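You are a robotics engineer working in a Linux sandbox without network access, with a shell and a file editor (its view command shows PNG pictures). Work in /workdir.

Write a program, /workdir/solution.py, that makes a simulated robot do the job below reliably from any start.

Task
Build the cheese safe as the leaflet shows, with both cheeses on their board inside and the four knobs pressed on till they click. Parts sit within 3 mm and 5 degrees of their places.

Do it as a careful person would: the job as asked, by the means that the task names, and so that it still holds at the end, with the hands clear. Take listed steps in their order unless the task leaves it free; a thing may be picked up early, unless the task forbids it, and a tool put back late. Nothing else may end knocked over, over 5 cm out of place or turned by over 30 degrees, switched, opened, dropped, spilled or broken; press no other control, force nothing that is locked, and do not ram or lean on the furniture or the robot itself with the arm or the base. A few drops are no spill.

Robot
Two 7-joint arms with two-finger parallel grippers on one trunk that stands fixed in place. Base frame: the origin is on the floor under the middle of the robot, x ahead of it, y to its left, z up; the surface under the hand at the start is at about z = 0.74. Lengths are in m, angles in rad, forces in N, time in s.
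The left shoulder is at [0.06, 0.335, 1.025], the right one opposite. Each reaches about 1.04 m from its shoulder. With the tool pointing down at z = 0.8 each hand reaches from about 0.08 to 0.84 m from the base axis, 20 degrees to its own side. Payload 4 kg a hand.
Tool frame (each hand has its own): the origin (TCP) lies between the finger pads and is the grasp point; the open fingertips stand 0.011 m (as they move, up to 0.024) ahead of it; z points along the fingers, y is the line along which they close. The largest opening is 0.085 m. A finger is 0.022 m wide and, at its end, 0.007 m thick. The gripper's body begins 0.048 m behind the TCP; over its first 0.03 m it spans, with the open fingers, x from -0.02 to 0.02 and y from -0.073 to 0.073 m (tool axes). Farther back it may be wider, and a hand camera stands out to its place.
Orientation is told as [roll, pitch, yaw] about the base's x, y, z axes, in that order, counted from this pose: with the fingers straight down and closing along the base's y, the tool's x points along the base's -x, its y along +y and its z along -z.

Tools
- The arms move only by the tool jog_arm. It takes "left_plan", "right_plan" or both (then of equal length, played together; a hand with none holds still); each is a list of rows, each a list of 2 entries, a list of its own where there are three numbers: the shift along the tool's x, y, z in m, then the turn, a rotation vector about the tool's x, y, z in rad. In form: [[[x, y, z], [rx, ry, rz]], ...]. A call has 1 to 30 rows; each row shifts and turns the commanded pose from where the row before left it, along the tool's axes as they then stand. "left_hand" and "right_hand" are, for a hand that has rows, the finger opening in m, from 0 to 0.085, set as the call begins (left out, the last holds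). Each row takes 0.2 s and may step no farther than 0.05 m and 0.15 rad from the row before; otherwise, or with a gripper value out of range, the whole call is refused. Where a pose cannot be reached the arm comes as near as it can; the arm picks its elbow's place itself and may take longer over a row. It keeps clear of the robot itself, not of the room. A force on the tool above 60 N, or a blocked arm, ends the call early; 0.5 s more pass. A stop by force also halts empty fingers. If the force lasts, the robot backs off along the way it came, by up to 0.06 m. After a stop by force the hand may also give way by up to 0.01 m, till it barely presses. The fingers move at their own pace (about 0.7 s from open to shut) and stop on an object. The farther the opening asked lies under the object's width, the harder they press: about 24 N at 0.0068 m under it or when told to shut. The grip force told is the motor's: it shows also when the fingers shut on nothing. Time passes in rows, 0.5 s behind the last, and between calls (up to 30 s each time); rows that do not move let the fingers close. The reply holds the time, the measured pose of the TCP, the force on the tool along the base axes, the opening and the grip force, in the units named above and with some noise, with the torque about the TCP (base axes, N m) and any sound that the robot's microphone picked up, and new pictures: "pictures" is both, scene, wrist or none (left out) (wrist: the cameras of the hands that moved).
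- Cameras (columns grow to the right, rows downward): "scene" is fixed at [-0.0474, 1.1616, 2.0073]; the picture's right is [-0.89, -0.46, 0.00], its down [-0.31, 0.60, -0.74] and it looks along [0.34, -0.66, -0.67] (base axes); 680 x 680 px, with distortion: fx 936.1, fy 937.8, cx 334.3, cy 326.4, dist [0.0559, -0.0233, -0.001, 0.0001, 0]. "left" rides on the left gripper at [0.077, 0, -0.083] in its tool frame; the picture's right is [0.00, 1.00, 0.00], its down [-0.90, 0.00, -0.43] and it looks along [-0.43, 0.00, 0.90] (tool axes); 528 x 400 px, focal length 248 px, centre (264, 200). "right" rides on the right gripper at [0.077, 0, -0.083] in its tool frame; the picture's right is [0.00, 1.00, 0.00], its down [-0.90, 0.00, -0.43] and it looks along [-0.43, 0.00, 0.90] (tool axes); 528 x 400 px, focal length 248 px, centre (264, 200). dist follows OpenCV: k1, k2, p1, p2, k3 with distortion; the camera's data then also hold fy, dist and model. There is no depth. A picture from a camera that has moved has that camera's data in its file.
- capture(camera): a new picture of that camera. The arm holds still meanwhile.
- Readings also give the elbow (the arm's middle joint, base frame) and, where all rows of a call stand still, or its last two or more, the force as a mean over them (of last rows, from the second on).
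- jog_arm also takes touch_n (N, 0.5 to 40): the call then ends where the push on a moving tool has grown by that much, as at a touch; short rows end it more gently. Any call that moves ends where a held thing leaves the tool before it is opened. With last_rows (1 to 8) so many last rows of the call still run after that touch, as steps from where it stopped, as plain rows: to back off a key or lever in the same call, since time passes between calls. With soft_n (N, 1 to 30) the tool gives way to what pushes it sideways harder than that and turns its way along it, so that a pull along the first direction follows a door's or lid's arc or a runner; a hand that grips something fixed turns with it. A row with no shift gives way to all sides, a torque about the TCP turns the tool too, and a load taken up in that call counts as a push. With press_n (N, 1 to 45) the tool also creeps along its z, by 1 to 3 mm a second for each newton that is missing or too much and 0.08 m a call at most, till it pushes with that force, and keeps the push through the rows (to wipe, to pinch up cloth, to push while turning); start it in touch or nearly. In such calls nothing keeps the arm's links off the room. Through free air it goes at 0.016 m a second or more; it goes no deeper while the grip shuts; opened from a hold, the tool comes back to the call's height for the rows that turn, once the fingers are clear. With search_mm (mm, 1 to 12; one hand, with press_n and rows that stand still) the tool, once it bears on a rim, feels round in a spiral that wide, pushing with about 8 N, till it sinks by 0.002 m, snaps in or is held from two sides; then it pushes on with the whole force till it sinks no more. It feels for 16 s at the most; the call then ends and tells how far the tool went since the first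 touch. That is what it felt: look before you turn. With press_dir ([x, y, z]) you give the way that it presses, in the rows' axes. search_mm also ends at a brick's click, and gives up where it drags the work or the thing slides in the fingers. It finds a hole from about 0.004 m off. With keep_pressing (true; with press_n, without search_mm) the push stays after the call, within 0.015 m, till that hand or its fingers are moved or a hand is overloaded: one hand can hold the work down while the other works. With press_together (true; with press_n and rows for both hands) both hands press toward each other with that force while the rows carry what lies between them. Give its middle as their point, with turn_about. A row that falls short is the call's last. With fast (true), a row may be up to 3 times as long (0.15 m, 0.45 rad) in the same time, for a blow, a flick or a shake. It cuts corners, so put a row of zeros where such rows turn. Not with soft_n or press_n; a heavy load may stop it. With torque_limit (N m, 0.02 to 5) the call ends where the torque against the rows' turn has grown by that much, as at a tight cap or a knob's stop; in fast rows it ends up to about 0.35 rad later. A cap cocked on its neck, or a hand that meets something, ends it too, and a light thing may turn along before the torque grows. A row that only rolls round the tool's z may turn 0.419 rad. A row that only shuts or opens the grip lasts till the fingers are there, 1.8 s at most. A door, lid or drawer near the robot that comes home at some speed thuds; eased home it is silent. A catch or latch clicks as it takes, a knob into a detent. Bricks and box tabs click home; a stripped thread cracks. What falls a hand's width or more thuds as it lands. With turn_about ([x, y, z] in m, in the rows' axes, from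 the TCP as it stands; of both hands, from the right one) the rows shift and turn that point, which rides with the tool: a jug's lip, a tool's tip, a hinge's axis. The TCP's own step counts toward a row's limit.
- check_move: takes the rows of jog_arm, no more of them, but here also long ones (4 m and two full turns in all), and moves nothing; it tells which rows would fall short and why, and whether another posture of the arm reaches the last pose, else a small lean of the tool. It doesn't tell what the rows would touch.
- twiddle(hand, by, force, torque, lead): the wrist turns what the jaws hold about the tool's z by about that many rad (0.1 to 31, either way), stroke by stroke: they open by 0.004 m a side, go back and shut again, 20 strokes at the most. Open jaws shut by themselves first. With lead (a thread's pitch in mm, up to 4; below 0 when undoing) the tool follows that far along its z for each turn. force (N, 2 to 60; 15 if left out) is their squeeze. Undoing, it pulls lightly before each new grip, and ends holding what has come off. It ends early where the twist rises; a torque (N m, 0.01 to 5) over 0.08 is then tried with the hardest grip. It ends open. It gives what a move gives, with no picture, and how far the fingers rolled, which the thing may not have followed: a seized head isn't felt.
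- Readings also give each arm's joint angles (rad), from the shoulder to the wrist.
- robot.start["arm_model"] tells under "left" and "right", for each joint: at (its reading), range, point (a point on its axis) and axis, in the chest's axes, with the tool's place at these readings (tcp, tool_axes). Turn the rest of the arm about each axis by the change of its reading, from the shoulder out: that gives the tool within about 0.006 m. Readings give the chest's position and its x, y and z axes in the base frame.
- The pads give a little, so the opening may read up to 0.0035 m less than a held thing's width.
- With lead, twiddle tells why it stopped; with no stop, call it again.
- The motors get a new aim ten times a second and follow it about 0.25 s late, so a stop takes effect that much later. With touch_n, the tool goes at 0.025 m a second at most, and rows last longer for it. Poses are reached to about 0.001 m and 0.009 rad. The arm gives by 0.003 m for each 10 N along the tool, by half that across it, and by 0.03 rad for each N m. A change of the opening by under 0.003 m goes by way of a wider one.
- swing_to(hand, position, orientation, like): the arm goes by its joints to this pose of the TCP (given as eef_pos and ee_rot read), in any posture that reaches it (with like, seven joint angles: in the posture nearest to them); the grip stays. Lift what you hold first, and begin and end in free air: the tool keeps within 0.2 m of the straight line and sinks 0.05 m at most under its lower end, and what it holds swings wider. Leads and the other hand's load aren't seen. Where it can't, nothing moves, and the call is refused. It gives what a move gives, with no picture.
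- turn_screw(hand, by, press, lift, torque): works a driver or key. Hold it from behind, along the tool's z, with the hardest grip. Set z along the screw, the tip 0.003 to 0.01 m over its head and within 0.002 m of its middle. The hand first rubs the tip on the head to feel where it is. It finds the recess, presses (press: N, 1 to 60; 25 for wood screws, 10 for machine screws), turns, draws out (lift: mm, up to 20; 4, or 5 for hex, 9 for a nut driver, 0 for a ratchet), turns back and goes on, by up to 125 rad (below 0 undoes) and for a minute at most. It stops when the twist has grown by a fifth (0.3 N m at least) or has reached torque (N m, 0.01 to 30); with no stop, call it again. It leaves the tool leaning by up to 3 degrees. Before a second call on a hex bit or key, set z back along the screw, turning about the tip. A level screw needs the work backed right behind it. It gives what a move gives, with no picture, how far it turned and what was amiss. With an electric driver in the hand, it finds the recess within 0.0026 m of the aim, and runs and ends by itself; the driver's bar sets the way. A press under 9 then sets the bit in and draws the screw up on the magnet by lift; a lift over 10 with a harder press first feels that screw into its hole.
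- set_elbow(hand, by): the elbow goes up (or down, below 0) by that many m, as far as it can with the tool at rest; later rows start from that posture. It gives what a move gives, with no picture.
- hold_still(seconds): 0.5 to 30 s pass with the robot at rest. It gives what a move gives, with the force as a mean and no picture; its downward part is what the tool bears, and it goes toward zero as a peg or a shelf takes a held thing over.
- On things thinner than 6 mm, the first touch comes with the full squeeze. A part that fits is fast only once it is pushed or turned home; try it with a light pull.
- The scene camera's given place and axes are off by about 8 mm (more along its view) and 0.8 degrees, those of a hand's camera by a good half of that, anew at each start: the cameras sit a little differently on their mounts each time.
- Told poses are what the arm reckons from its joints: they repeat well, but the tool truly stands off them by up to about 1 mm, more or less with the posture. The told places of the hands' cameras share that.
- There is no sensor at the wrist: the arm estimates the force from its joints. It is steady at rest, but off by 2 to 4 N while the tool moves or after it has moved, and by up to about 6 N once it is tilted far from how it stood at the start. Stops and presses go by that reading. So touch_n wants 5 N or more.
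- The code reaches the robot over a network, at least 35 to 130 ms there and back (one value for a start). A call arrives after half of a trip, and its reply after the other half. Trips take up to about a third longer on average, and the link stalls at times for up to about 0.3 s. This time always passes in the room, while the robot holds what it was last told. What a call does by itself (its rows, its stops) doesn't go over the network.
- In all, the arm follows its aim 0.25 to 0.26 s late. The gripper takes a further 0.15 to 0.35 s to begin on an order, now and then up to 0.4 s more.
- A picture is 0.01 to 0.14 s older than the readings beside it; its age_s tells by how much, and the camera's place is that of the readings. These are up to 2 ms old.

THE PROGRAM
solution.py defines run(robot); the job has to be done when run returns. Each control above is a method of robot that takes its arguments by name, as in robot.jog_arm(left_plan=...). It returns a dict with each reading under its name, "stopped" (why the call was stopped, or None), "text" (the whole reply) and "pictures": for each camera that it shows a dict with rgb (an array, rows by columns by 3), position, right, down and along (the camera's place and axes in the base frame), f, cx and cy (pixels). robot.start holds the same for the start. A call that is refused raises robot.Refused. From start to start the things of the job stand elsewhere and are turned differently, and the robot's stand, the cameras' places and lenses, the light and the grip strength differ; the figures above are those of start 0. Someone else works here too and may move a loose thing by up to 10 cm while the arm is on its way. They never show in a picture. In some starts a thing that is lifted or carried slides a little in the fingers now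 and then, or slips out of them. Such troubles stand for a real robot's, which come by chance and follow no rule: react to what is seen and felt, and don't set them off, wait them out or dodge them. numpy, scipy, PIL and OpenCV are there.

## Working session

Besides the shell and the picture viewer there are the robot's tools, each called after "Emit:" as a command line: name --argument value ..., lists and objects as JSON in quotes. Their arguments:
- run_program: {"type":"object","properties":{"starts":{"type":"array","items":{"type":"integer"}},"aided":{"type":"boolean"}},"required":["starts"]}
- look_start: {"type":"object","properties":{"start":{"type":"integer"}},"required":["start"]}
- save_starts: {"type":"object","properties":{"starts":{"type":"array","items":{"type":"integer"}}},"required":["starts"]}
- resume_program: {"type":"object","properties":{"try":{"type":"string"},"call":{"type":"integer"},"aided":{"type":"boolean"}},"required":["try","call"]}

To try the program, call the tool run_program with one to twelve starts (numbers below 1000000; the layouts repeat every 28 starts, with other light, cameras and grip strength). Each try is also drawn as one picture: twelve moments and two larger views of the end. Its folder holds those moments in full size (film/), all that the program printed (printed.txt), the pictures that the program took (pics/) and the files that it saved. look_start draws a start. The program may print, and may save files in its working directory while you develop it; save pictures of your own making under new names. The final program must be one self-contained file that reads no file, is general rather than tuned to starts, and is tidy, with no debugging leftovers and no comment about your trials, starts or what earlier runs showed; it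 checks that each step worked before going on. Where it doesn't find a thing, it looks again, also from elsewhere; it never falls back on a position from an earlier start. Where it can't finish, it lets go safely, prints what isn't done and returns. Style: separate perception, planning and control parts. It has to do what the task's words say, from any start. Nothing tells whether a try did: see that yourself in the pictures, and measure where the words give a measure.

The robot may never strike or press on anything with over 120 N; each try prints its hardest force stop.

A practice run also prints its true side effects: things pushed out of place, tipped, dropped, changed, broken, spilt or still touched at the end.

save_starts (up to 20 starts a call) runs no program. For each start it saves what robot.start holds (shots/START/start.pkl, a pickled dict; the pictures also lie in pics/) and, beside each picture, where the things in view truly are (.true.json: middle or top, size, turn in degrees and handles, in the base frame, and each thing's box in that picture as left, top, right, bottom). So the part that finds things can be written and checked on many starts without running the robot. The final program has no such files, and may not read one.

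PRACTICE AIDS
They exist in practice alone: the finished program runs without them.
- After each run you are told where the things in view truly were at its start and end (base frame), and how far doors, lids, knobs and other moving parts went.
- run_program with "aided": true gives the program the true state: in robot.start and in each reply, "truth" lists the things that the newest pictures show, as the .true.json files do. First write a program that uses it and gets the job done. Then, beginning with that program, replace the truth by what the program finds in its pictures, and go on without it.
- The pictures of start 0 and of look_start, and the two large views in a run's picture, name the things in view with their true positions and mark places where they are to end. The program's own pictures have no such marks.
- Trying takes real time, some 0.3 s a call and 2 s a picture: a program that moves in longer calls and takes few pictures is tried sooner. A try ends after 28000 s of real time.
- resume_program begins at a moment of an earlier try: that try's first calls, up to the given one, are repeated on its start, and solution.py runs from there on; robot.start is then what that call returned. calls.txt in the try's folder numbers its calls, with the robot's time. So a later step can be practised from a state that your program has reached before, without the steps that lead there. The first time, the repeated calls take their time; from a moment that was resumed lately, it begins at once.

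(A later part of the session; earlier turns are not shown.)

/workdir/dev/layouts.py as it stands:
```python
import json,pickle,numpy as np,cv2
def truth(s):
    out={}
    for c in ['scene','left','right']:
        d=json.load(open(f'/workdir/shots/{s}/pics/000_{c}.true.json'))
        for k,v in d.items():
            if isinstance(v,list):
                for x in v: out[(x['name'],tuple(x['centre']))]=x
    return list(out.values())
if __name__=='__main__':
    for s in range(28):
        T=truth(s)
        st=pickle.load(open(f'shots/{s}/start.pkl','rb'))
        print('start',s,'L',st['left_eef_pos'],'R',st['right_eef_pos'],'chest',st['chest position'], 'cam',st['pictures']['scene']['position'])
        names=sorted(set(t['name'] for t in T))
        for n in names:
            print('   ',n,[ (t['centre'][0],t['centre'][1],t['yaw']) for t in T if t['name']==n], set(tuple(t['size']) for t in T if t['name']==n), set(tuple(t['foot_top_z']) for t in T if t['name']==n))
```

```bash
cd /workdir/dev; cat src/20_shapes.py; cat src/50_control.py
```

```text
# ======================================================================================
# The things (their measures are in mm)
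# ======================================================================================

def span(x, y, z):
    """A box as rows of its lowest and highest corner; a single number stands for a centred width."""
    return np.array([(-side / 2, side / 2) if np.isscalar(side) else sorted(side) for side in (x, y, z)]).T


def rectangle(length, width, x=0.0, y=0.0):
    return np.array([(-1, -1), (1, -1), (1, 1), (-1, 1)]) * (length / 2, width / 2) + (x, y)


def line(start, end):
    """Samples along an edge, as rows of point and direction."""
    start, end = np.asarray(start, float), np.asarray(end, float)
    length = np.linalg.norm(end - start)
    count = int(np.clip(round(length / 5), 3, 20))
    inset = min(1.5 / length, 0.25)
    share = inset + (1 - 2 * inset) * (np.arange(count) + 0.5) / count
    return np.c_[start + share[:, None] * (end - start), np.tile((end - start) / length, (count, 1))]


def loop(corners):
    return np.vstack([line(a, b) for a, b in zip(corners, np.roll(corners, -1, axis=0))])


def level(polygon, z):
    return loop(np.c_[polygon, np.full(len(polygon), z)])


def prism(polygon, bottom, top):
    uprights = [line((*corner, bottom), (*corner, top)) for corner in polygon]
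    return np.vstack([level(polygon, bottom), level(polygon, top), *uprights])


def ring(x, y, z, radius, count=16):
    angle = np.arange(count) * 2 * np.pi / count
    cos, sin = np.cos(angle), np.sin(angle)
    return np.c_[x + radius * cos, y + radius * sin, np.full(count, z), -sin, cos, np.zeros(count)]


def arc(r, z, width, height, start, end):
    """Profile rows (r, z, outward normal) along an ellipse; the angles are those of the normal, in degrees."""
    angle = np.arange(start, end + 0.1, 0.5) * DEG
    cos, sin = np.cos(angle), np.sin(angle)
    scale = np.maximum(np.hypot(width * cos, height * sin), 1e-9)
    return np.c_[r + width ** 2 * cos / scale, z + height ** 2 * sin / scale, cos, sin]


def wall(r, bottom, top):
    return np.array([(r, z, 1, 0) for z in np.arange(bottom + 1, top - 0.5, 1.0)])


class Shape:
    """How a thing is built: boxes of a material each, sharp edges, and a turned part with its profile.

    The skin is a cloud of points all over it, and each solid has a cloud of its own, told with its material.
    The paint is a few points that show the first material.
    A reversible thing is the same when it is flipped upside down; a slender one doesn't stand by itself.
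    """

    def __init__(self, solids=(), edges=(), lathe=None, symmetry=2, reversible=False, skin=None, paint=None):
        self.squares, self.symmetry, self.reversible = len(solids), symmetry, reversible
        self.profile, self.hoops = np.empty((0, 4)), np.empty((0, 3))
        if lathe:
            r, z = np.vstack(lathe[1:]).T[:2]
            solids = [*solids, (lathe[0], span(2 * r.max(), 2 * r.max(), (z.min(), z.max())))]
            self.profile = np.vstack(lathe[1:]) * (MM, MM, 1, 1)
            self.hoops = np.vstack([ring(0, 0, *at, 12)[:, :3] for at in zip(z[::45], r[::45])]) * MM
        self.materials = [material for material, _ in solids]
        self.boxes = np.array([box for _, box in solids]) * MM
        self.edges = np.vstack([np.empty((0, 6)), *edges]) * (MM, MM, MM, 1, 1, 1)
        self.skin = np.vstack([box_points(self.boxes[:self.squares], 11 * MM), self.hoops]) if skin is None else skin * MM
        self.clouds = [(None, self.skin)] if skin is not None else [
            (material, box_points(box[None], 20 * MM) if index < self.squares else self.hoops)
            for index, (material, box) in enumerate(zip(self.materials, self.boxes))]
        self.centre = (self.boxes[:, 0].min(axis=0) + self.boxes[:, 1].max(axis=0)) / 2
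        self.size = self.boxes[:, 1].max(axis=0) - self.boxes[:, 0].min(axis=0)
        self.slender = self.size[2] > 3 * self.size.min()
        self.radii = np.sqrt(np.sum(self.size ** 2) - self.size ** 2) / 2
        main = box_points(self.boxes[:1], self.size.max() / 5) if self.squares else self.hoops[::3]
        self.paint = 0.9 * main + 0.1 * main.mean(axis=0) if paint is None else paint * MM
        self.flip = turned(np.eye(4), np.pi * X, self.boxes[0].mean(axis=0) if paint is None else self.centre)

    def outline(self, eye):
        """The edge samples that the thing itself doesn't hide from the point eye."""
        edges, rim = self.edges, self.rim(eye)
        return np.vstack([edges[~blocked(self.boxes, edges[:, :3], eye, -0.2 * MM)],
                          rim[~blocked(self.boxes[:self.squares], rim[:, :3], eye, -0.2 * MM)]])

    def rim(self, eye):
        """Samples along the line where the turned part meets its background, about 2 mm apart."""
        r, z, out, up = self.profile.T
        cosine = (r * out + up * (z - eye[2])) / (out * max(np.hypot(*eye[:2]), 0.1 * np.abs(eye[2])) + 1e-12)
        grazed = np.abs(cosine) < 1
        spread = np.arccos(cosine[grazed])
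        angle = np.arctan2(eye[1], eye[0]) + np.r_[spread, -spread]
        r, z, out, up = np.tile(self.profile[grazed], (2, 1)).T
        points, normals = np.c_[r * np.cos(angle), r * np.sin(angle), z], np.c_[out * np.cos(angle), out * np.sin(angle), up]
        kept = np.unique(np.round(points / (2 * MM)), axis=0, return_index=True)[1]
        points, normals, rays = points[kept], normals[kept], eye - points[kept]
        share = (self.profile[:, 1] - points[:, 2:]) / (rays[:, 2:] + 1e-9)
        passing = np.linalg.norm(points[:, None, :2] + share[..., None] * rays[:, None, :2], axis=2)
        return np.c_[points, unit(np.cross(normals, rays))][~(passing < self.profile[:, 0] - 0.3 * MM).any(axis=1)]


def post_shape():
    """A square post with a tenon below, a dowel on top and grooves in its +x and +y faces."""
    half, slot, floor = 10.9, 3.7, 5.0
    section = [(-half, -half), (half, -half), (half, -slot), (floor, -slot), (floor, slot), (half, slot),
               (half, half), (slot, half), (slot, floor), (-slot, floor), (-slot, half), (-half, half)]
    uprights = [line((*corner, 16), (*corner, 106)) for corner in section if half in np.abs(corner)]
    shoulders = [line((*corner, 16), (*corner * inward, 16))
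                 for corner in rectangle(2 * half, 2 * half) for inward in ((0.6, 1), (1, 0.6))]
    return Shape([("green", span(2 * half, 2 * half, (16, 106))), (None, span(13, 13, (0, 16)))],
                 [level(section, 106), prism(rectangle(13, 13), 0, 16), *uprights, *shoulders],
                 (None, wall(4.4, 106, 124), arc(2.4, 124, 2, 3, 0, 90)), symmetry=1)


def panel_shape(length):
    """A wooden frame round a gauze."""
    window = rectangle(length - 2 * RAIL, 88 - 2 * RAIL, 0, 44)
    return Shape([("light", span(length, 6, (76, 88))), (None, span(length, 6, (0, 76)))],
                 [prism(rectangle(length, 6), 0, 88), *[loop(np.insert(window, 1, y, axis=1)) for y in (-3, 3)]],
                 reversible=True, paint=loop(np.insert(rectangle(length - RAIL, 88 - RAIL, 0, 44), 1, 0, axis=1))[::2, :3])


def leaflet_shape():
    """A sheet that leans back along x over a flat stand; it is found by where its white foot meets the table."""
    slope = np.array([np.cos(60 * DEG), 0, np.sin(60 * DEG)])
    sheet = [up * slope + side * Y for up, side in rectangle(297, 420, 148.5)]
    skin = [up * slope + side * Y for up in np.linspace(0, 297, 21) for side in np.linspace(-210, 210, 29)]
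    skin += [185 * X + side * Y for side in np.linspace(-210, 210, 29)]
    return Shape([("white", span((0, 12), 420, (-1, 0))), ("table", span((-12, 0), 420, (-1, 0)))], [loop(sheet)],
                 symmetry=1, skin=np.array(skin))


CORNERS = rectangle(160, 112)
POST_HOLES = (-75, -25, 25, 75)
PANEL_SLOTS = {-60: 100, -20: 100, 20: 148, 60: 148}
BASE_TOP, RACK_FLOOR, TENON, POST_TOP, RAIL, PLATE = 29, 8, 16, 106, 11, 9

BASE = Shape([("dark", span(206, 158, (0, BASE_TOP)))],
             [prism(rectangle(206, 158), 0, BASE_TOP), *[level(rectangle(15, 15, *at), BASE_TOP) for at in CORNERS]])
BOARD = Shape([("light", span(124, 72, (0, 8))), (None, span(14, 44, (8, 36)))], [prism(rectangle(124, 72), 0, 8)])
CHEESE = Shape(lathe=("white", arc(18.4, 14.8, 3.9, 14.8, -90, 90)), symmetry=0, reversible=True)
POST = post_shape()
PANELS = {length: panel_shape(length) for length in (100, 148)}
ROOF = Shape([("green", span(200, 150, (0, PLATE)))],
             [prism(rectangle(200, 150), 0, PLATE), *[ring(*at, PLATE, 5.25) for at in CORNERS]],
             ("dark", arc(13.4, PLATE, 0.01, 0.01, -90, 0), arc(8, 34.5, 7.9, 7, -45, 0), arc(8, 34.5, 7.9, 7.5, 0, 90)))
KNOB = Shape(lathe=("dark", arc(9.3, 0, 0.01, 0.01, -90, 0), wall(9.3, 0, 12),
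                    arc(0, 18.7, 11.4, 8, -45, 0), arc(0, 18.7, 11.4, 7.3, 0, 90)), symmetry=0)
POST_RACK = Shape([("grey", span(200, 48, (0, 24)))],
                  [prism(rectangle(200, 48), 0, 24), *[level(rectangle(15, 15, x), 24) for x in POST_HOLES]])
PANEL_RACK = Shape([("grey", span(174, 150, (0, 24)))], [prism(rectangle(174, 150), 0, 24)], symmetry=1)
LEAFLET = leaflet_shape()
PARTS = {"board": BOARD, "cheese": CHEESE, "post": POST, "short panel": PANELS[100], "long panel": PANELS[148],
         "roof": ROOF, "knob": KNOB}

FINGERTIP, FINGER_LINK = 24 * MM, 57 * MM


def fingertip(opening):
    """How far the fingertips stand ahead of the TCP."""
    return FINGERTIP - FINGER_LINK + np.sqrt(FINGER_LINK ** 2 - (opening / 2 - 6.4 * MM) ** 2)


def finger_boxes(opening):
    """The fingers, their links and the palm, in the tool frame."""
    half, tip = opening / 2 / MM, fingertip(opening) / MM
    finger = [(22, (half, half + 8), (tip - 38, tip)), (15, (half, half + 12), (tip - 38, tip - 8)),
              (16, (half, half + 17), (tip - 46, tip - 36))]
    for share in (0, 0.2, 0.4):
        y, z = half + 8 - share * (half - 5), tip - 46 - share * (tip + 30)
        finger += [(36, (y - 5, y + 6), (z - 7, z + 5)), (18, (y, y + 22 + 55 * share), (z - 7, z + 3))]
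    fingers = [span(x, np.multiply(y, side), z) for x, y, z in finger for side in (-1, 1)]
    return np.array([*fingers, span(44, 80, (-78, -55))]) * MM


@lru_cache(maxsize=64)
def hand_boxes(opening):
    """All the room that a hand takes up, with its camera and wrist."""
    body = [span(40, 146, (-78, -48)), span((-56, 45), 146, (-140, -78)), span((40, 100), 44, (-125, -66)),
            span(110, 110, (-370, -140))]
    return np.vstack([finger_boxes(opening), np.array(body) * MM])


@lru_cache(maxsize=64)
def hand_points(opening):
    return box_points(hand_boxes(opening), 15 * MM)


@dataclass(eq=False)
class Thing:
    """A thing stands on the table or in its holder, unless it has fallen; it is astray while its pose is in doubt.

    Its haunts are the places where it may be then: each a holder with a pose on it, or None with a pose on the table.
    Its mirages are points where it seemed to be from afar, but wasn't to be seen from nearby.
    Its glimpses are the points that suited it best in earlier searches, each with the first view of that search.
    Its fumbles are the failed tries to take it up as it lies.
    """
    name: str
    shape: Shape
    pose: np.ndarray
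    holder: "Thing" = None
    fallen: bool = False
    astray: bool = False
    haunts: tuple = ()
    mirages: tuple = ()
    glimpses: tuple = ()
    fumbles: int = 0

    @property
    def centre(self):
        return apply(self.pose, self.shape.centre)

    @property
    def skin(self):
        return apply(self.pose, self.shape.skin)

    @property
    def haunt(self):
        return self.holder, inverse(self.holder.pose) @ self.pose if self.holder else self.pose

    def distance(self, point):
        """How far a point is from the thing, up to 5 cm; below zero when it is inside."""
        x, y, z = apply(inverse(self.pose), point)
        solids = zip(np.split(self.shape.boxes, [self.shape.squares]), [(x, y, z), (np.hypot(x, y), 0, z)])
        return min(box_distance(boxes, np.array([local])) for boxes, local in solids if len(boxes))

    def moved(self, change):
        return Thing(self.name, self.shape, change @ self.pose)

    @contextmanager
    def supposed(self, place):
        """Has the thing at another pose for a while."""
        real, self.pose = self.pose, place
        yield
        self.pose = real


def kit(height):
    """The things of the job as they rest at first, in groups that stand together, each round the z axis."""
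    def single(name, shape):
        return [Thing(name, shape, upright(z=height))]

    posts, panels = single("post rack", POST_RACK), single("panel rack", PANEL_RACK)
    foot = height + RACK_FLOOR * MM
    posts += [Thing("post", POST, upright(x * MM, 0, foot), posts[0]) for x in POST_HOLES]
    panels += [Thing("short panel" if length == 100 else "long panel", PANELS[length], upright(0, y * MM, foot), panels[0])
               for y, length in PANEL_SLOTS.items()]
    return [single("base", BASE), single("roof", ROOF), panels, single("board", BOARD), posts, single("leaflet", LEAFLET),
            *[single("cheese", CHEESE) for _ in range(2)], *[single("knob", KNOB) for _ in range(4)]]


# ======================================================================================
# Control
# ======================================================================================

class Arm:
    """One arm: its readings, its camera, and the motions that it makes."""

    DOWN = np.diag([-1.0, 1, -1])

    def __init__(self, robot, side):
        start = robot.start
        self.robot, self.side, self.outward = robot, side, 1 if side == "left" else -1
        self.linkage = Linkage(start["arm_model"][side], pose(start["chest position"], np.array(start["chest axes"]).T))
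        self.camera, self.sounds = Camera(), []
        self.read(start)
        self.aim = self.tool

    def read(self, reply):
        own = {name.split("_", 1)[1]: value for name, value in reply.items() if name.startswith(self.side + "_")}
        self.tool = pose(own["eef_pos"], Rotation.from_euler("xyz", own["ee_rot"]).as_matrix() @ self.DOWN)
        self.angles, self.force = np.array(own["joint angles"]), np.array(own["force"])
        self.opening, self.squeeze = own["width"], own["finger_force"]
        self.stopped = reply.get("stopped")
        self.sounds += re.findall(r"\w+", str(reply.get("heard", "")))
        if picture := (reply.get("pictures") or {}).get(self.side):
            self.view = View(picture, self.camera, self.tool, self.opening)

    def call(self, name, **arguments):
        try:
            self.read(getattr(self.robot, name)(**arguments))
        except self.robot.Refused as refusal:
            raise Mishap(f"the {self.side} arm refused a move: {refusal}") from refusal

    def swing(self, target):
        """Goes by the joints to a pose in free air, elbow up."""
        angles = self.linkage.posture(target)
        if angles is None:
            raise Mishap(f"the {self.side} arm can't reach there")
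        self.sweep(target, angles)

    def sweep(self, target, angles, splits=2):
        """Goes to a pose in about that posture; where the way is refused, by way of its middle."""
        try:
            self.call("swing_to", hand=self.side, position=target[:3, 3].tolist(), like=angles.tolist(),
                      orientation=Rotation.from_matrix(target[:3, :3] @ self.DOWN).as_euler("xyz").tolist())
            self.aim = self.tool if self.stopped else target
        except Mishap:
            if not splits:
                raise
            self.unwind()
            midway = (self.angles + angles) / 2
            halfway = pose((self.tool + target)[:3, 3] / 2, self.linkage.forward(midway)[0][:3, :3])
            self.sweep(halfway, midway, splits - 1)
            self.sweep(target, angles, splits - 1)

    def unwind(self):
        """Turns the joints off the ends of their ranges, from where no swing can start."""
        angles = np.clip(self.angles, self.linkage.low + 0.3, self.linkage.high - 0.3)
        if np.abs(angles - self.angles).max() > 0.15:
            self.follow(self.linkage.forward(angles)[0])

    def follow(self, *path, opening=None, pace=0.045, rest=1, look=False, **options):
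        """Moves the tool along a path and rests for some rows; tells whether it came to the end."""
        poses = stepped([self.aim, *path], pace, 0.14)
        poses += [(poses or [self.aim])[-1]] * rest
        if opening is not None:
            options[self.side + "_hand"] = float(np.clip(opening, 0, 0.085))
        while poses:
            part, poses = poses[:30], poses[30:]
            steps = [inverse(a) @ b for a, b in zip([self.aim, *part], part)]
            options[self.side + "_plan"] = [[step[:3, 3].tolist(), turn_vector(step[:3, :3]).tolist()] for step in steps]
            self.call("jog_arm", **options, **({"pictures": "wrist"} if look and not poses else {}))
            stopped, short = self.stopped, np.max(np.divide(gap(self.tool, part[-1]), (6 * MM, 0.04)))
            if stopped and "left the tool" in stopped:
                self.call("hold_still", seconds=0.8)
            self.aim = self.tool if stopped or short > 1 else part[-1]
            if stopped or short > 2.5:
                return False
            if poses and short > 1:
                poses = stepped([self.aim, poses[0]], pace, 0.14) + poses[1:]
        return True

    def look(self):
        self.follow(look=True)
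        return self.view

    def lift(self, height, **options):
        """Goes straight up, or down, leaning only where the reach calls for it."""
        path = stepped([self.aim, shifted(self.aim, height * Z)], 0.02, 1)
        return self.follow(*map(self.linkage.eased, path), **options)

    def holds(self, width):
        """Whether the fingers press on something of about that width."""
        return self.squeeze > 1 and abs(self.opening - width) < min(width / 2, 5 * MM)

    def corrected(self, target):
        """The aim that brings the tool to the target, if the arm stands off its aim as it does now."""
        return target @ inverse(self.tool) @ self.aim

    def shut(self):
        self.follow(opening=0, rest=6)

    def open(self, opening):
        self.follow(opening=opening, rest=5)

    def grip_gently(self, width):
        """Closes the fingers on a soft thing in small steps, till they just hold it."""
        for under in np.arange(1.5, 4.5, 0.3) * MM:
            self.follow(opening=width - under, rest=4)
            if self.squeeze > 2.5:
                return

    def press(self, force, *path, rest=10, **options):
        """Pushes straight down with that force, at rest or along a path."""
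        self.follow(*path, press_n=force, press_dir=(-Z @ self.aim[:3, :3]).tolist(), rest=rest, **options)
        self.aim = self.tool
```

```bash
cd /workdir/dev; export OMP_NUM_THREADS=1; ls ../runs/033_start186/pics | grep png | tail -100 | head -42| tr '\n' ' '; cat > t_c.py <<'E'
# crops round the fingertips, enlarged:  t_c.py RUN n...
import sys,glob,cv2,numpy as np
run=sys.argv[1];ims=[]
for n in map(int,sys.argv[2:]):
    f=glob.glob(f'/workdir/runs/{run}/pics/{n:03d}_*.png')[0];im=cv2.imread(f)
    im=cv2.resize((255*(im[190:340,189:339]/255)**0.6).astype(np.uint8),None,fx=2.6,fy=2.6,interpolation=cv2.INTER_CUBIC);cv2.putText(im,f.split('/')[-1][:-4],(5,20),0,0.6,(0,0,255),2);ims.append(im)
while len(ims)%4: ims.append(np.zeros_like(ims[0]))
cv2.imwrite('a.png',np.vstack([np.hstack(ims[i:i+4]) for i in range(0,len(ims),4)]))
E
python t_c.py 033_start186 286 289 292 293 294 297 299 301 306 307 308 312 314 317 319 325
```

```text
201_left.png 204_right.png 206_right.png 211_right.png 213_left.png 214_right.png 215_left.png 216_right.png 217_left.png 220_right.png 222_left.png 225_right.png 226_left.png 228_right.png 229_left.png 235_right.png 237_right.png 240_right.png 242_left.png 243_right.png 244_left.png 245_right.png 247_left.png 248_right.png 249_left.png 253_right.png 254_left.png 257_right.png 259_right.png 264_right.png 266_left.png 267_right.png 268_left.png 269_right.png 270_left.png 271_right.png 272_left.png 275_right.png 276_left.png 282_left.png 286_left.png 289_left.png 
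```

View /workdir/dev/a.png

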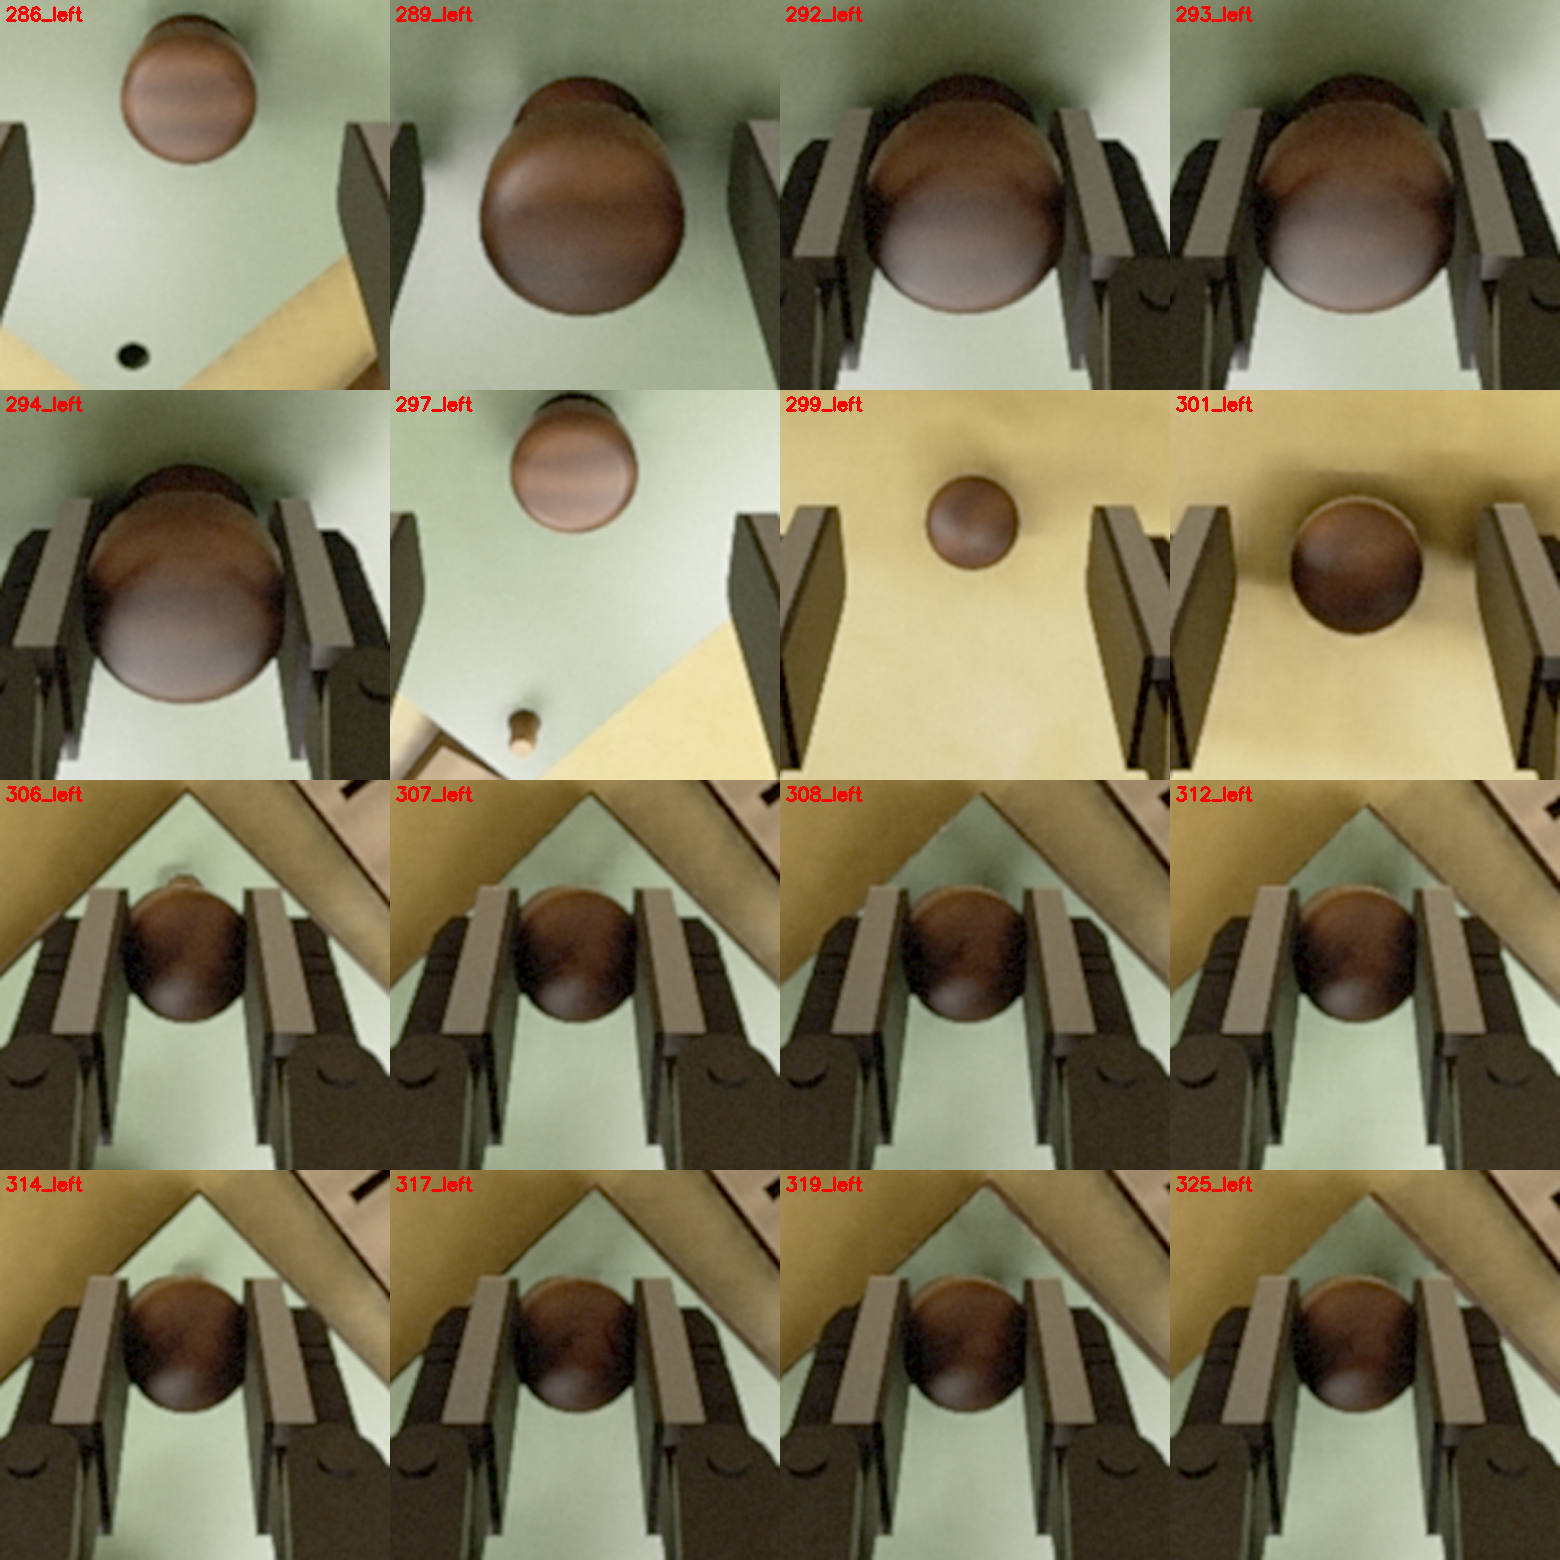

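```bash
cd /workdir/dev; sed -n 1,60p src/30_perception.py; grep -n "^class \|^def \|    def " src/30_perception.py
```

```text
# ======================================================================================
# Perception
# ======================================================================================

# Each material as soft ranges of hue (degrees), saturation and value, with the table's colour as the standard.
TABLE_COLOUR = np.array([1.0, 0.85, 0.42])
MATERIALS = {
    "table": ((37, 40, 55, 60), (0.2, 0.3, 1, 2), (0.2, 0.35, 9, 10)),
    "dark": ((-60, -40, 26, 34), (0.03, 0.1, 1, 2), (0.03, 0.08, 0.65, 0.95)),
    "light": ((18, 24, 38, 41), (0.15, 0.25, 1, 2), (0.45, 0.7, 9, 10)),
    "grey": ((15, 22, 38, 41), (0.1, 0.2, 1, 2), (0.1, 0.25, 0.85, 1.1)),
    "green": ((50, 60, 170, 190), (0.05, 0.12, 1, 2), (0.03, 0.1, 9, 10)),
    "white": ((-170, -150, 70, 110), (-2, -1, 0.2, 0.4), (0.45, 0.7, 9, 10)),
}
LOOKS_ALIKE = {"dark": {"dark", "grey", None}, "light": {"light", "grey", "dark", None}, "green": {"green"}, "white": {"white"}}

# How far a thing may be from where it is thought to be: shifts, then turns, along a frame's axes.
ON_TABLE = np.array([6 * MM, 6 * MM, 0.5 * MM, 3e-3, 3e-3, 5 * DEG])
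UNMOVED = np.array([1.5 * MM, 1.5 * MM, 0.5 * MM, 3e-3, 3e-3, 0.5 * DEG])
SEATED = np.array([0.7 * MM, 0.7 * MM, 0.5 * MM, 6e-3, 6e-3, 2 * DEG])
ASKEW = np.array([3 * MM, 3 * MM, 3 * MM, 0.04, 0.04, 4 * DEG])
ROUGHLY = np.array([9 * MM, 9 * MM, 7 * MM, 4e-3, 4e-3, 3 * DEG])
HELD = np.array([1 * MM, 0.7 * MM, 0.7 * MM, 5e-3, 8e-3, 5e-3])
ROLLED = np.array([1 * MM, 0.7 * MM, 1 * MM, 0.06, 0.02, 5e-3])
SUNK = np.array([3 * MM, 0.7 * MM, 3 * MM, 8e-3, 0.015, 5e-3])
SLID = np.array([3 * MM, 0.7 * MM, 3 * MM, 8e-3, 0.05, 5e-3])
OTHER_ARM = np.array([2.5 * MM, 2.5 * MM, 2.5 * MM, 2e-3, 2e-3, 4e-3])
MOUNT = np.array([5 * MM, 5 * MM, 9 * MM, 9e-3, 9e-3, 9e-3])

# The shares of a thing's outline on edges at which it is gone, may be there, is likely to be, and surely is.
GONE, FOUND, LIKELY, SURE = 0.3, 0.4, 0.5, 0.62


def sample(image, pixels):
    """The image at a two-dimensional array of pixel places."""
    return cv2.remap(image, pixels.astype(np.float32), None, cv2.INTER_LINEAR, borderMode=cv2.BORDER_REPLICATE)


class Camera:
    """What is learnt of a hand camera: how it sits off its told place, and its colour cast."""

    def __init__(self):
        self.mount = np.eye(4)
        self.balance = None

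    def balance_on(self, rgb):
        red, green, blue = colours = rgb[::4, ::4].reshape(-1, 3).T
        yellow = (blue < 0.62 * green) & (red < 1.32 * green) & (red > 0.95 * green) & (green > 50)
        if not yellow.any():
            raise Mishap("the table isn't in sight")
        self.balance = (TABLE_COLOUR / np.median(colours[:, yellow], axis=1)).astype(np.float32)


class View:
    """A picture of a hand camera, with the place it was taken from and the fingers that stand in it."""

    def __init__(self, picture, camera, tool, opening):
        self.rgb = picture["rgb"].astype(np.float32)
36:def sample(image, pixels):
41:class Camera:
44:    def __init__(self):
48:    def balance_on(self, rgb):
56:class View:
59:    def __init__(self, picture, camera, tool, opening):
70:    def pose(self):
74:    def eye(self):
77:    def project(self, points):
81:    def rays(self, pixels):
84:    def meet(self, pixels, z):
89:    def framed(self, pixels):
92:    def shows(self, points, things=()):
100:    def pixels(self, step=1):
104:    def depths(self, things):
113:    def open_pixels(self, things, materials=None):
128:    def materials(self):
137:class Chart:
142:    def __init__(self, views, low, high, known=()):
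146:    def layer(self, material, z):
154:    def table(self, z):
158:        def sides(yaw):
166:    def stencils(self, things):
187:    def search(self, things, yaws):
201:class Clues:
206:    def __init__(self, bench, thing, view):
219:    def new_lines(self, known, wanted):
229:    def blurred(self, blur):
237:    def read(self, points, directions, blur):
251:class Swarm:
254:    def __init__(self, bench, thing, views):
261:    def scores(self, rotations, centres, blur, count=None):
263:        def turned_by(vectors):
271:    def credit(self, place):
274:    def above_table(self, rotations, centres):
279:    def scatter(self, clues, count):
291:    def distinct(self, rotations, centres, scores, count, distance):
302:    def search(self):
324:    def guises(self, place):
333:class Edges:
338:    def __init__(self, view, things, others, reach):
364:    def jacobian(self, frame):
368:    def nearest(self, expected, width):
377:def best_step(edges, jacobians, slack):
396:def settle_on_edges(edges, jacobians, slack, drift, widths):
410:class Fit:
421:    def good(self):
425:    def bad(self):
429:    def merit(self):
432:    def after(self, start):
437:def fit(things, views, others, frame, slack):
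457:def calibrate(camera, views, groups):
467:    def placed(drift):
470:    def misfit(drift):
490:class Bench:
495:    def __init__(self):
500:    def named(self, *names):
503:    def family(self, thing):
507:    def besides(self, *things):
511:    def move(self, thing, change):
515:    def margin(self, point):
519:    def places(self, group, views, known, area=AREA):
529:    def find(self, group, views, known, area=AREA):
533:        def fit_from(move):
550:    def face_grooves(self, post, views):
564:    def calibrate(self, views, landmarks):
569:    def discover(self, views):
593:    def track(self, thing, views, lead=0.1):
601:    def track_held(self, thing, views, pads, rolls):
614:    def accept(self, thing, likely, unlikely, lead=0.1):
622:    def support_at(self, part, place, views):
626:    def track_guide(self, guide, drawn, view):
633:    def discord(self, thing, view):
638:    def relocate(self, thing, views, distance):
647:    def sightings(self, part, views, swarm):
667:    def has_room(self, trial, others):
675:    def recover(self, part, views):
680:        def near(points, distance):
703:    def misses(self, thing, views):
710:    def review(self, views, distance=0.5):
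```

```bash
cd /workdir/dev; cat trace.py; cat lib.py; cat ins.sh
```

```text
# ---- dev only: logging and replay ----
import pickle as _pickle, os as _os, time as _time, traceback as _traceback
_NOTES = []; _FITS = []; _STATE = {'n': 0}
class _Trace:
    def __init__(s, robot, replay=None, upto=0):
        s._r = robot; s.Refused = robot.Refused; s.log = []; s.pre = []
        s.start = robot.start
        if replay:
            import sys; sys.path.insert(0, '/workdir/dev')
            from util import load_log
            old = load_log(replay); s.start = old[0][2]; s.pre = [e for e in old[1:] if e[3] <= upto]
        s.n = 0; s.log.append(('start', {}, s._slim(s.start), 0))
    def _slim(s, o):
        if not isinstance(o, dict): return o
        o = dict(o)
        if o.get('pictures'):
            o['pictures'] = {k: {**{a: b for a, b in p.items() if a != 'rgb'}, 'png': cv2.imencode('.png', p['rgb'])[1]} for k, p in o['pictures'].items()}
        return o
    def __getattr__(s, name):
        def call(**kw):
            s.n += 1; _STATE['n'] = s.n
            if s.pre:
                e = s.pre.pop(0); assert e[0] == name, (e[0], name, s.n); o = e[2]
                if isinstance(o, str): s.log.append((name, kw, o, s.n)); raise s.Refused(o)
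            else:
                try: o = getattr(s._r, name)(**kw)
                except s.Refused as error:
                    s.log.append((name, kw, str(error), s.n)); _NOTES.append(f'{s.n} REFUSED {error}'); raise
            s.log.append((name, kw, s._slim(o), s.n))
            side = kw.get('hand') or ('left' if 'left_plan' in kw else 'right')
            extra = {k: v for k, v in kw.items() if not k.endswith('_plan') and k not in ('hand', 'position', 'orientation', 'like', 'press_dir')}
            known = ('time', 'left_', 'right_', 'chest ', 'picture', 'left joints', 'right joints', 'stopped')
            text = [l for l in o['text'].split('\n') if l and not l.startswith(known)]
            _NOTES.append(f"{s.n} {name[:3]} {side[0]} t{o['time']:.0f} r{len(kw.get(side + '_plan', ()))} p{o[side + '_eef_pos']} F{o[side + '_force']} w{o[side + '_width']} g{o[side + '_finger_force']} q3 {o[side + '_joint angles'][2]:.2f} "
                          + ' '.join(f'{k[-5:]}={v:.4g}' if not isinstance(v, str) else v for k, v in extra.items()) + f" {(o['stopped'] or '').replace('the force on the tool changed by as much as was asked', 'TOUCH').split('; the commanded')[0]} {text or ''}")
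            if o.get('truth'): _STATE['truth'] = o['truth']
            if o.get('truth') and o.get('pictures') and o[side + '_finger_force'] > 1 and _STATE.get('held'):
                T = pose(o[side + '_eef_pos'], Rotation.from_euler('xyz', o[side + '_ee_rot']).as_matrix() @ np.diag([-1., 1, -1]))
                th = _STATE['held']; c = apply(T @ inverse(th.grip.tool), th.thing.shape.centre)
                tr = o['truth']; tr = tr['things'] if isinstance(tr, dict) else tr
                m = [t for t in tr if th.thing.name.split()[-1] in t['name'].split()[-1:]]
                if m:
                    t = min(m, key=lambda t: np.linalg.norm(t['centre'] - c))
                    _NOTES.append(f"     TRUE {(T[:3, :3].T @ (t['centre'] - c) * 1e3).round()} tilt {t['tilt']}")
            return o
        return call
_fit = fit
def fit(things, views, others, frame, slack):
    f = _fit(things, views, others, frame, slack)
    if _STATE['n'] >= 19 and not _STATE.get('quiet'):
        pack = lambda ts: [(t.name, t.pose.copy()) for t in ts]
        if slack is not SLID and slack is not SUNK:
            _FITS.append(dict(n=views[-1].n, ns=[v.n for v in views], things=pack(things), others=pack(others), frame=frame.copy(), slack=slack, change=f.change, support=f.support, mount=views[-1].camera.mount, told=views[-1].told))
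            local = inverse(frame) @ f.change @ frame
            _NOTES.append(f"     fit {things[0].name}+{len(things) - 1} v{len(views)} {f.support:.2f}/{f.samples} d{(local[:3, 3] * 1e3).round(1)} r{(turn_vector(local[:3, :3]) * 1e3).round()}")
    return f
def _wrap(cls, name):
    def deco(g):
        old = getattr(cls, name); setattr(cls, name, lambda s, *a, **k: g(old, s, *a, **k))
    return deco
@_wrap(View, '__init__')
def _(old, s, *a): old(s, *a); s.n = _STATE['n']
_print = print
def print(*a):
    _NOTES.append("MISHAP " + " ".join(map(str, a))); _print(_STATE["n"], *a)
def _grip(p): return f"{p.arm.side} pitch {np.arcsin(np.clip(p.grip.pads[2, 0], -1, 1)) / DEG:.0f} cost {p.cost:.2f}h{p.grip.pads[2, 3] * 1e3:.0f}"
@_wrap(Handler, 'bring')
def _(old, s, plan):
    _NOTES.append(f"PLAN {plan.thing.name} {_grip(plan)}")
    if plan.giver or plan.seat not in s.seats: _NOTES.append(f"VIA {plan.seat.carrier and plan.seat.carrier.name} {plan.seat.goal[:3, 3].round(3)} tilt {tilt_of(plan.seat.goal):.1f}" + (f" giver {_grip(plan.giver)} pinch {plan.giver.grip.outward} at {plan.meeting[:3, 3].round(2)}" if plan.giver else ""))
    return old(s, plan)
@_wrap(Handler, 'poke')
def _(old, s, pick, shift): _NOTES.append(f"VIA poke {pick.thing.name} {pick.arm.side} {shift.round(3)}"); return old(s, pick, shift)
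@_wrap(Handler, 'slide')
def _(old, s, carrier, shift): _NOTES.append(f"VIA slide {carrier.name} {shift.round(3)}"); return old(s, carrier, shift)
@_wrap(Handler, 'gripped')
def _(old, s, pick): _STATE['held'] = pick; return old(s, pick)
@_wrap(Handler, 'see_load')
def _(old, s):
    old(s); e = s.load.hold @ s.load.grip.pads; e = inverse(pads_in_tool(s.load.grip.width)) @ e
    _NOTES.append(f"     HOLD d{(e[:3, 3] / MM).round(1)} r{(turn_vector(e[:3, :3]) * 1e3).round()}")
@_wrap(Handler, 'lower')
def _(old, s, plan):
    old(s, plan); seat = plan.seat; s.carry(); _NOTES.append(f"INSERT {seat.name} off {((s.load.thing.centre - apply(seat.goal, s.load.thing.shape.centre)) / MM).round(1)}")
@_wrap(Bench, 'review')
def _(old, s, views, *a):
    _FITS.append(dict(n=-1, ns=[v.n for v in views], bench=[(t.name, t.pose.copy(), t.holder and s.things.index(t.holder), t.fallen, t.astray, [(h and s.things.index(h), p) for h, p in t.haunts]) for t in s.things], outline=s.outline, height=s.height, mounts=[v.camera.mount for v in views], balance=[v.camera.balance for v in views]))
    _STATE['quiet'] = True; r = old(s, views, *a); _STATE['quiet'] = False; return r
@_wrap(Bench, 'recover')
def _(old, s, part, views):
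    r = old(s, part, views); _NOTES.append(f"FOUND {part.name} {r} {part.centre.round(3)} tilt {tilt_of(part.pose) / DEG:.0f} fallen {part.fallen} holder {part.holder and part.holder.name}"); return r
# fault injection: _FAULTS maps "name count" to "drop" or "slide"
_COUNT = Counter()
@_wrap(Handler, 'take')
def _(old, s, pick):
    _COUNT[pick.thing.name] += 1; _STATE['fault'] = _FAULTS.get(f"{pick.thing.name} {_COUNT[pick.thing.name]}"); return old(s, pick)
@_wrap(Arm, 'shut')
def _(old, s):
    if _STATE.get('fault') != 'slide': return old(s)
    _STATE['fault'] = None; aim = s.aim; rng = np.random.default_rng(int(s.tool[0, 3] * 1e4))
    up, a = rng.uniform(6, 17) * MM, rng.uniform(-0.15, 0.15); _NOTES.append(f"FAULT slide {up / MM:.0f} {a:.2f}")
    s.follow(turned(shifted(aim, up * Z), a * aim[:3, 1], aim[:3, 3])); old(s); s.tool = aim
@_wrap(Worker, 'move')
def _(old, s, *path, **k):
    if not (s.load and _STATE.get('fault') == 'drop' and len(path) > 4): return old(s, *path, **k)
    _STATE['fault'] = None; rng = np.random.default_rng(int(s.arm.tool[0, 3] * 1e4)); cut = int(rng.uniform(0.05, 0.9) * len(path)); _NOTES.append(f"FAULT drop at {cut}/{len(path)}")
    s.arm.follow(*path[:cut + 1], pace=k.get('pace'), rest=0); s.arm.follow(*path[cut + 1:cut + 5], opening=s.load.grip.width + 0.02, pace=k.get('pace'), rest=1); s.arm.squeeze = 0; s.carry()
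_run = run
def run(robot):
    resume = ()
    if _RESUME:
        import sys; sys.path.insert(0, '/workdir/dev')
        from util import load_log
        def off(r):
            o = [e[2] for e in load_log(r[0]) if e[3] == r[1]][0]
            return sum(np.abs(np.subtract(o[k], robot.start[k])).sum() for k in ('left_joint angles', 'right_joint angles'))
        resume = min(_RESUME, key=off)
    t = _Trace(robot, *resume)
    if 'random' in _FAULTS:
        rng = np.random.default_rng(int(t.start['pictures']['left']['rgb'].sum())); drops, slides, *part = _FAULTS['random']
        keys = ['board 1', 'cheese 1', 'cheese 2', 'post 1', 'post 2', 'post 3', 'post 4', 'short panel 1', 'short panel 2', 'long panel 1', 'long panel 2', 'roof 1', 'knob 1', 'knob 2', 'knob 3', 'knob 4']
        for i, k in enumerate(rng.permutation(keys[slice(*part) if part else slice(None)])[:drops + slides]): _FAULTS[str(k)] = 'drop' if i < drops else 'slide'
        _NOTES.append(f'FAULTS {_FAULTS}')
    _STATE['t'] = t; t0 = _time.time(); c0 = _time.process_time()
    try: _run(t)
    except Exception: print(_traceback.format_exc()[-900:])
    finally:
        _pickle.dump(t.log, open('log.pkl', 'wb')); _pickle.dump(_FITS, open('fits.pkl', 'wb'))
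        open('notes.txt', 'w').write('\n'.join(_NOTES) + '\n')
        print('calls', t.n, 'real %.0f cpu %.0f' % (_time.time() - t0, _time.process_time() - c0))
import glob,time
from util import *
from layouts import truth
exec(compile(''.join(open(f).read() for f in sorted(glob.glob('/workdir/dev/src/*.py'))),'/tmp/src.py','exec'))
open('/tmp/src.py','w').write(''.join(open(f).read() for f in sorted(glob.glob('/workdir/dev/src/*.py'))))
RUNS=['010_start35','010_start47','010_start52']+[f'011_start{n}' for n in (29,33,39,43,45,48,51,54)]
def tool_of(o,side): return pose(o[side+'_eef_pos'],Rotation.from_euler('xyz',o[side+'_ee_rot']).as_matrix()@np.diag([-1.,1,-1]))
def views_of(S,cams=None):
    cams=cams or {'left':Camera(),'right':Camera()}
    return [View(s['pic'],cams[s['side']],tool_of(s['out'],s['side']),s['out'][s['side']+'_width']) for s in S],cams
def draw(view,things,others=(),scale=2,crop=None,gamma=0.7):
    im=cv2.resize((255*(view.rgb/255)**gamma).astype(np.uint8),None,fx=scale,fy=scale,interpolation=cv2.INTER_CUBIC)
    e=Edges(view,things,others,3)
    if len(e.points):
        _,tr=e.nearest(np.zeros(len(e.points)),0.8);uv=view.project(e.points)
        for u,t in zip(uv,tr): cv2.circle(im,tuple(np.round(((u+.5)*scale-.5)*16).astype(int).tolist()),12,(0,255,255) if t>.4 else (255,0,255),-1,cv2.LINE_AA,4)
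        if crop:
            c=np.clip(((uv.min(0)+uv.max(0))/2).astype(int),crop,view.size-crop);im=im[(c[1]-crop)*scale:(c[1]+crop)*scale,(c[0]-crop)*scale:(c[0]+crop)*scale]
    return im
SHAPES={'base':BASE,'post':POST,'short panel':PANELS[100],'long panel':PANELS[148],'board':BOARD,'cheese':CHEESE,'roof':ROOF,'knob':KNOB,'post rack':POST_RACK,'panel rack':PANEL_RACK,'leaflet':LEAFLET}
_C={}
def run_data(run):
    if run not in _C: _C[run]=({s['n']:s for s in pics(run)},pickle.load(open(rundir(run)+'/fits.pkl','rb')))
    return _C[run]
def unpack(L): return [Thing(n,SHAPES[n],p.copy()) for n,p in L]
def view_at(run,n):
    P,F=run_data(run);s=P[n];cam=Camera();cam.balance=np.ones(3,np.float32)
    c=[f for f in F if f['n'] in P and P[f['n']]['side']==s['side']]
    if c: cam.mount=min(c,key=lambda f:abs(f['n']-n))['mount']
    return View(s['pic'],cam,tool_of(s['out'],s['side']),s['out'][s['side']+'_width'])
def fits_at(run,n): return [f for f in run_data(run)[1] if f['n']==n]
def overlay(run,n,scale=2,at=None,half=(132,100),dots=True,gamma=.7,only=None):
    v=view_at(run,n);im=cv2.resize((255*(v.rgb/255)**gamma).astype(np.uint8),None,fx=scale,fy=scale,interpolation=cv2.INTER_CUBIC)
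    for i,f in enumerate(fits_at(run,n) if dots else []):
        if only is not None and i not in only: continue
        e=Edges(v,[t.moved(f['change']) for t in unpack(f['things'])],unpack(f['others']),3)
        if not len(e.points): continue
        _,tr=e.nearest(np.zeros(len(e.points)),0.8)
        for u,t in zip(v.project(e.points),tr): cv2.circle(im,tuple(np.round(((u+.5)*scale-.5)*16).astype(int).tolist()),14,(0,255,255) if t>.4 else (255,0,255),-1,cv2.LINE_AA,4)
    if at is not None:
        c=np.clip(np.array(at,int),half,v.size-half);im=im[(c[1]-half[1])*scale:(c[1]+half[1])*scale,(c[0]-half[0])*scale:(c[0]+half[0])*scale]
    return im
#!/bin/bash
# compact summary of insertions in runs
for d in "$@"; do echo "== $d"; python3 - "$d" <<'P'
import sys,re
out=[]
for l in open(f'/workdir/runs/{sys.argv[1]}/notes.txt'):
    l=l.rstrip()
    if l.startswith('PLAN'): w=l.split();out.append('\n'+w[1][:2]+' '+w[-5][0]+w[-3]+':')
    elif l.startswith('INSERT'):
        t=' '+re.sub(r'\s+',' ',l[l.index('['):])
        if out[-1]!=t: out.append(t)
    elif l.startswith('MISHAP'): out.append(' !'+l[7:70].replace('; looking again','').replace('; trying again','.'))
    elif l.startswith(('VIA','FOUND','FAULT')): out.append(' {'+re.sub(r'\s+',' ',l)+'}')
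    else:
        m=re.search(r'F\[.*, (.*?)\] w',l)
        if 'ch_mm' in l: out.append(' S')
        if 'heard' in l: out.append(' <'+re.search(r"heard: ([^']*)",l).group(1)+'>'+l.split()[0])
print(''.join(out).replace('\n',' | '))
P
done
```

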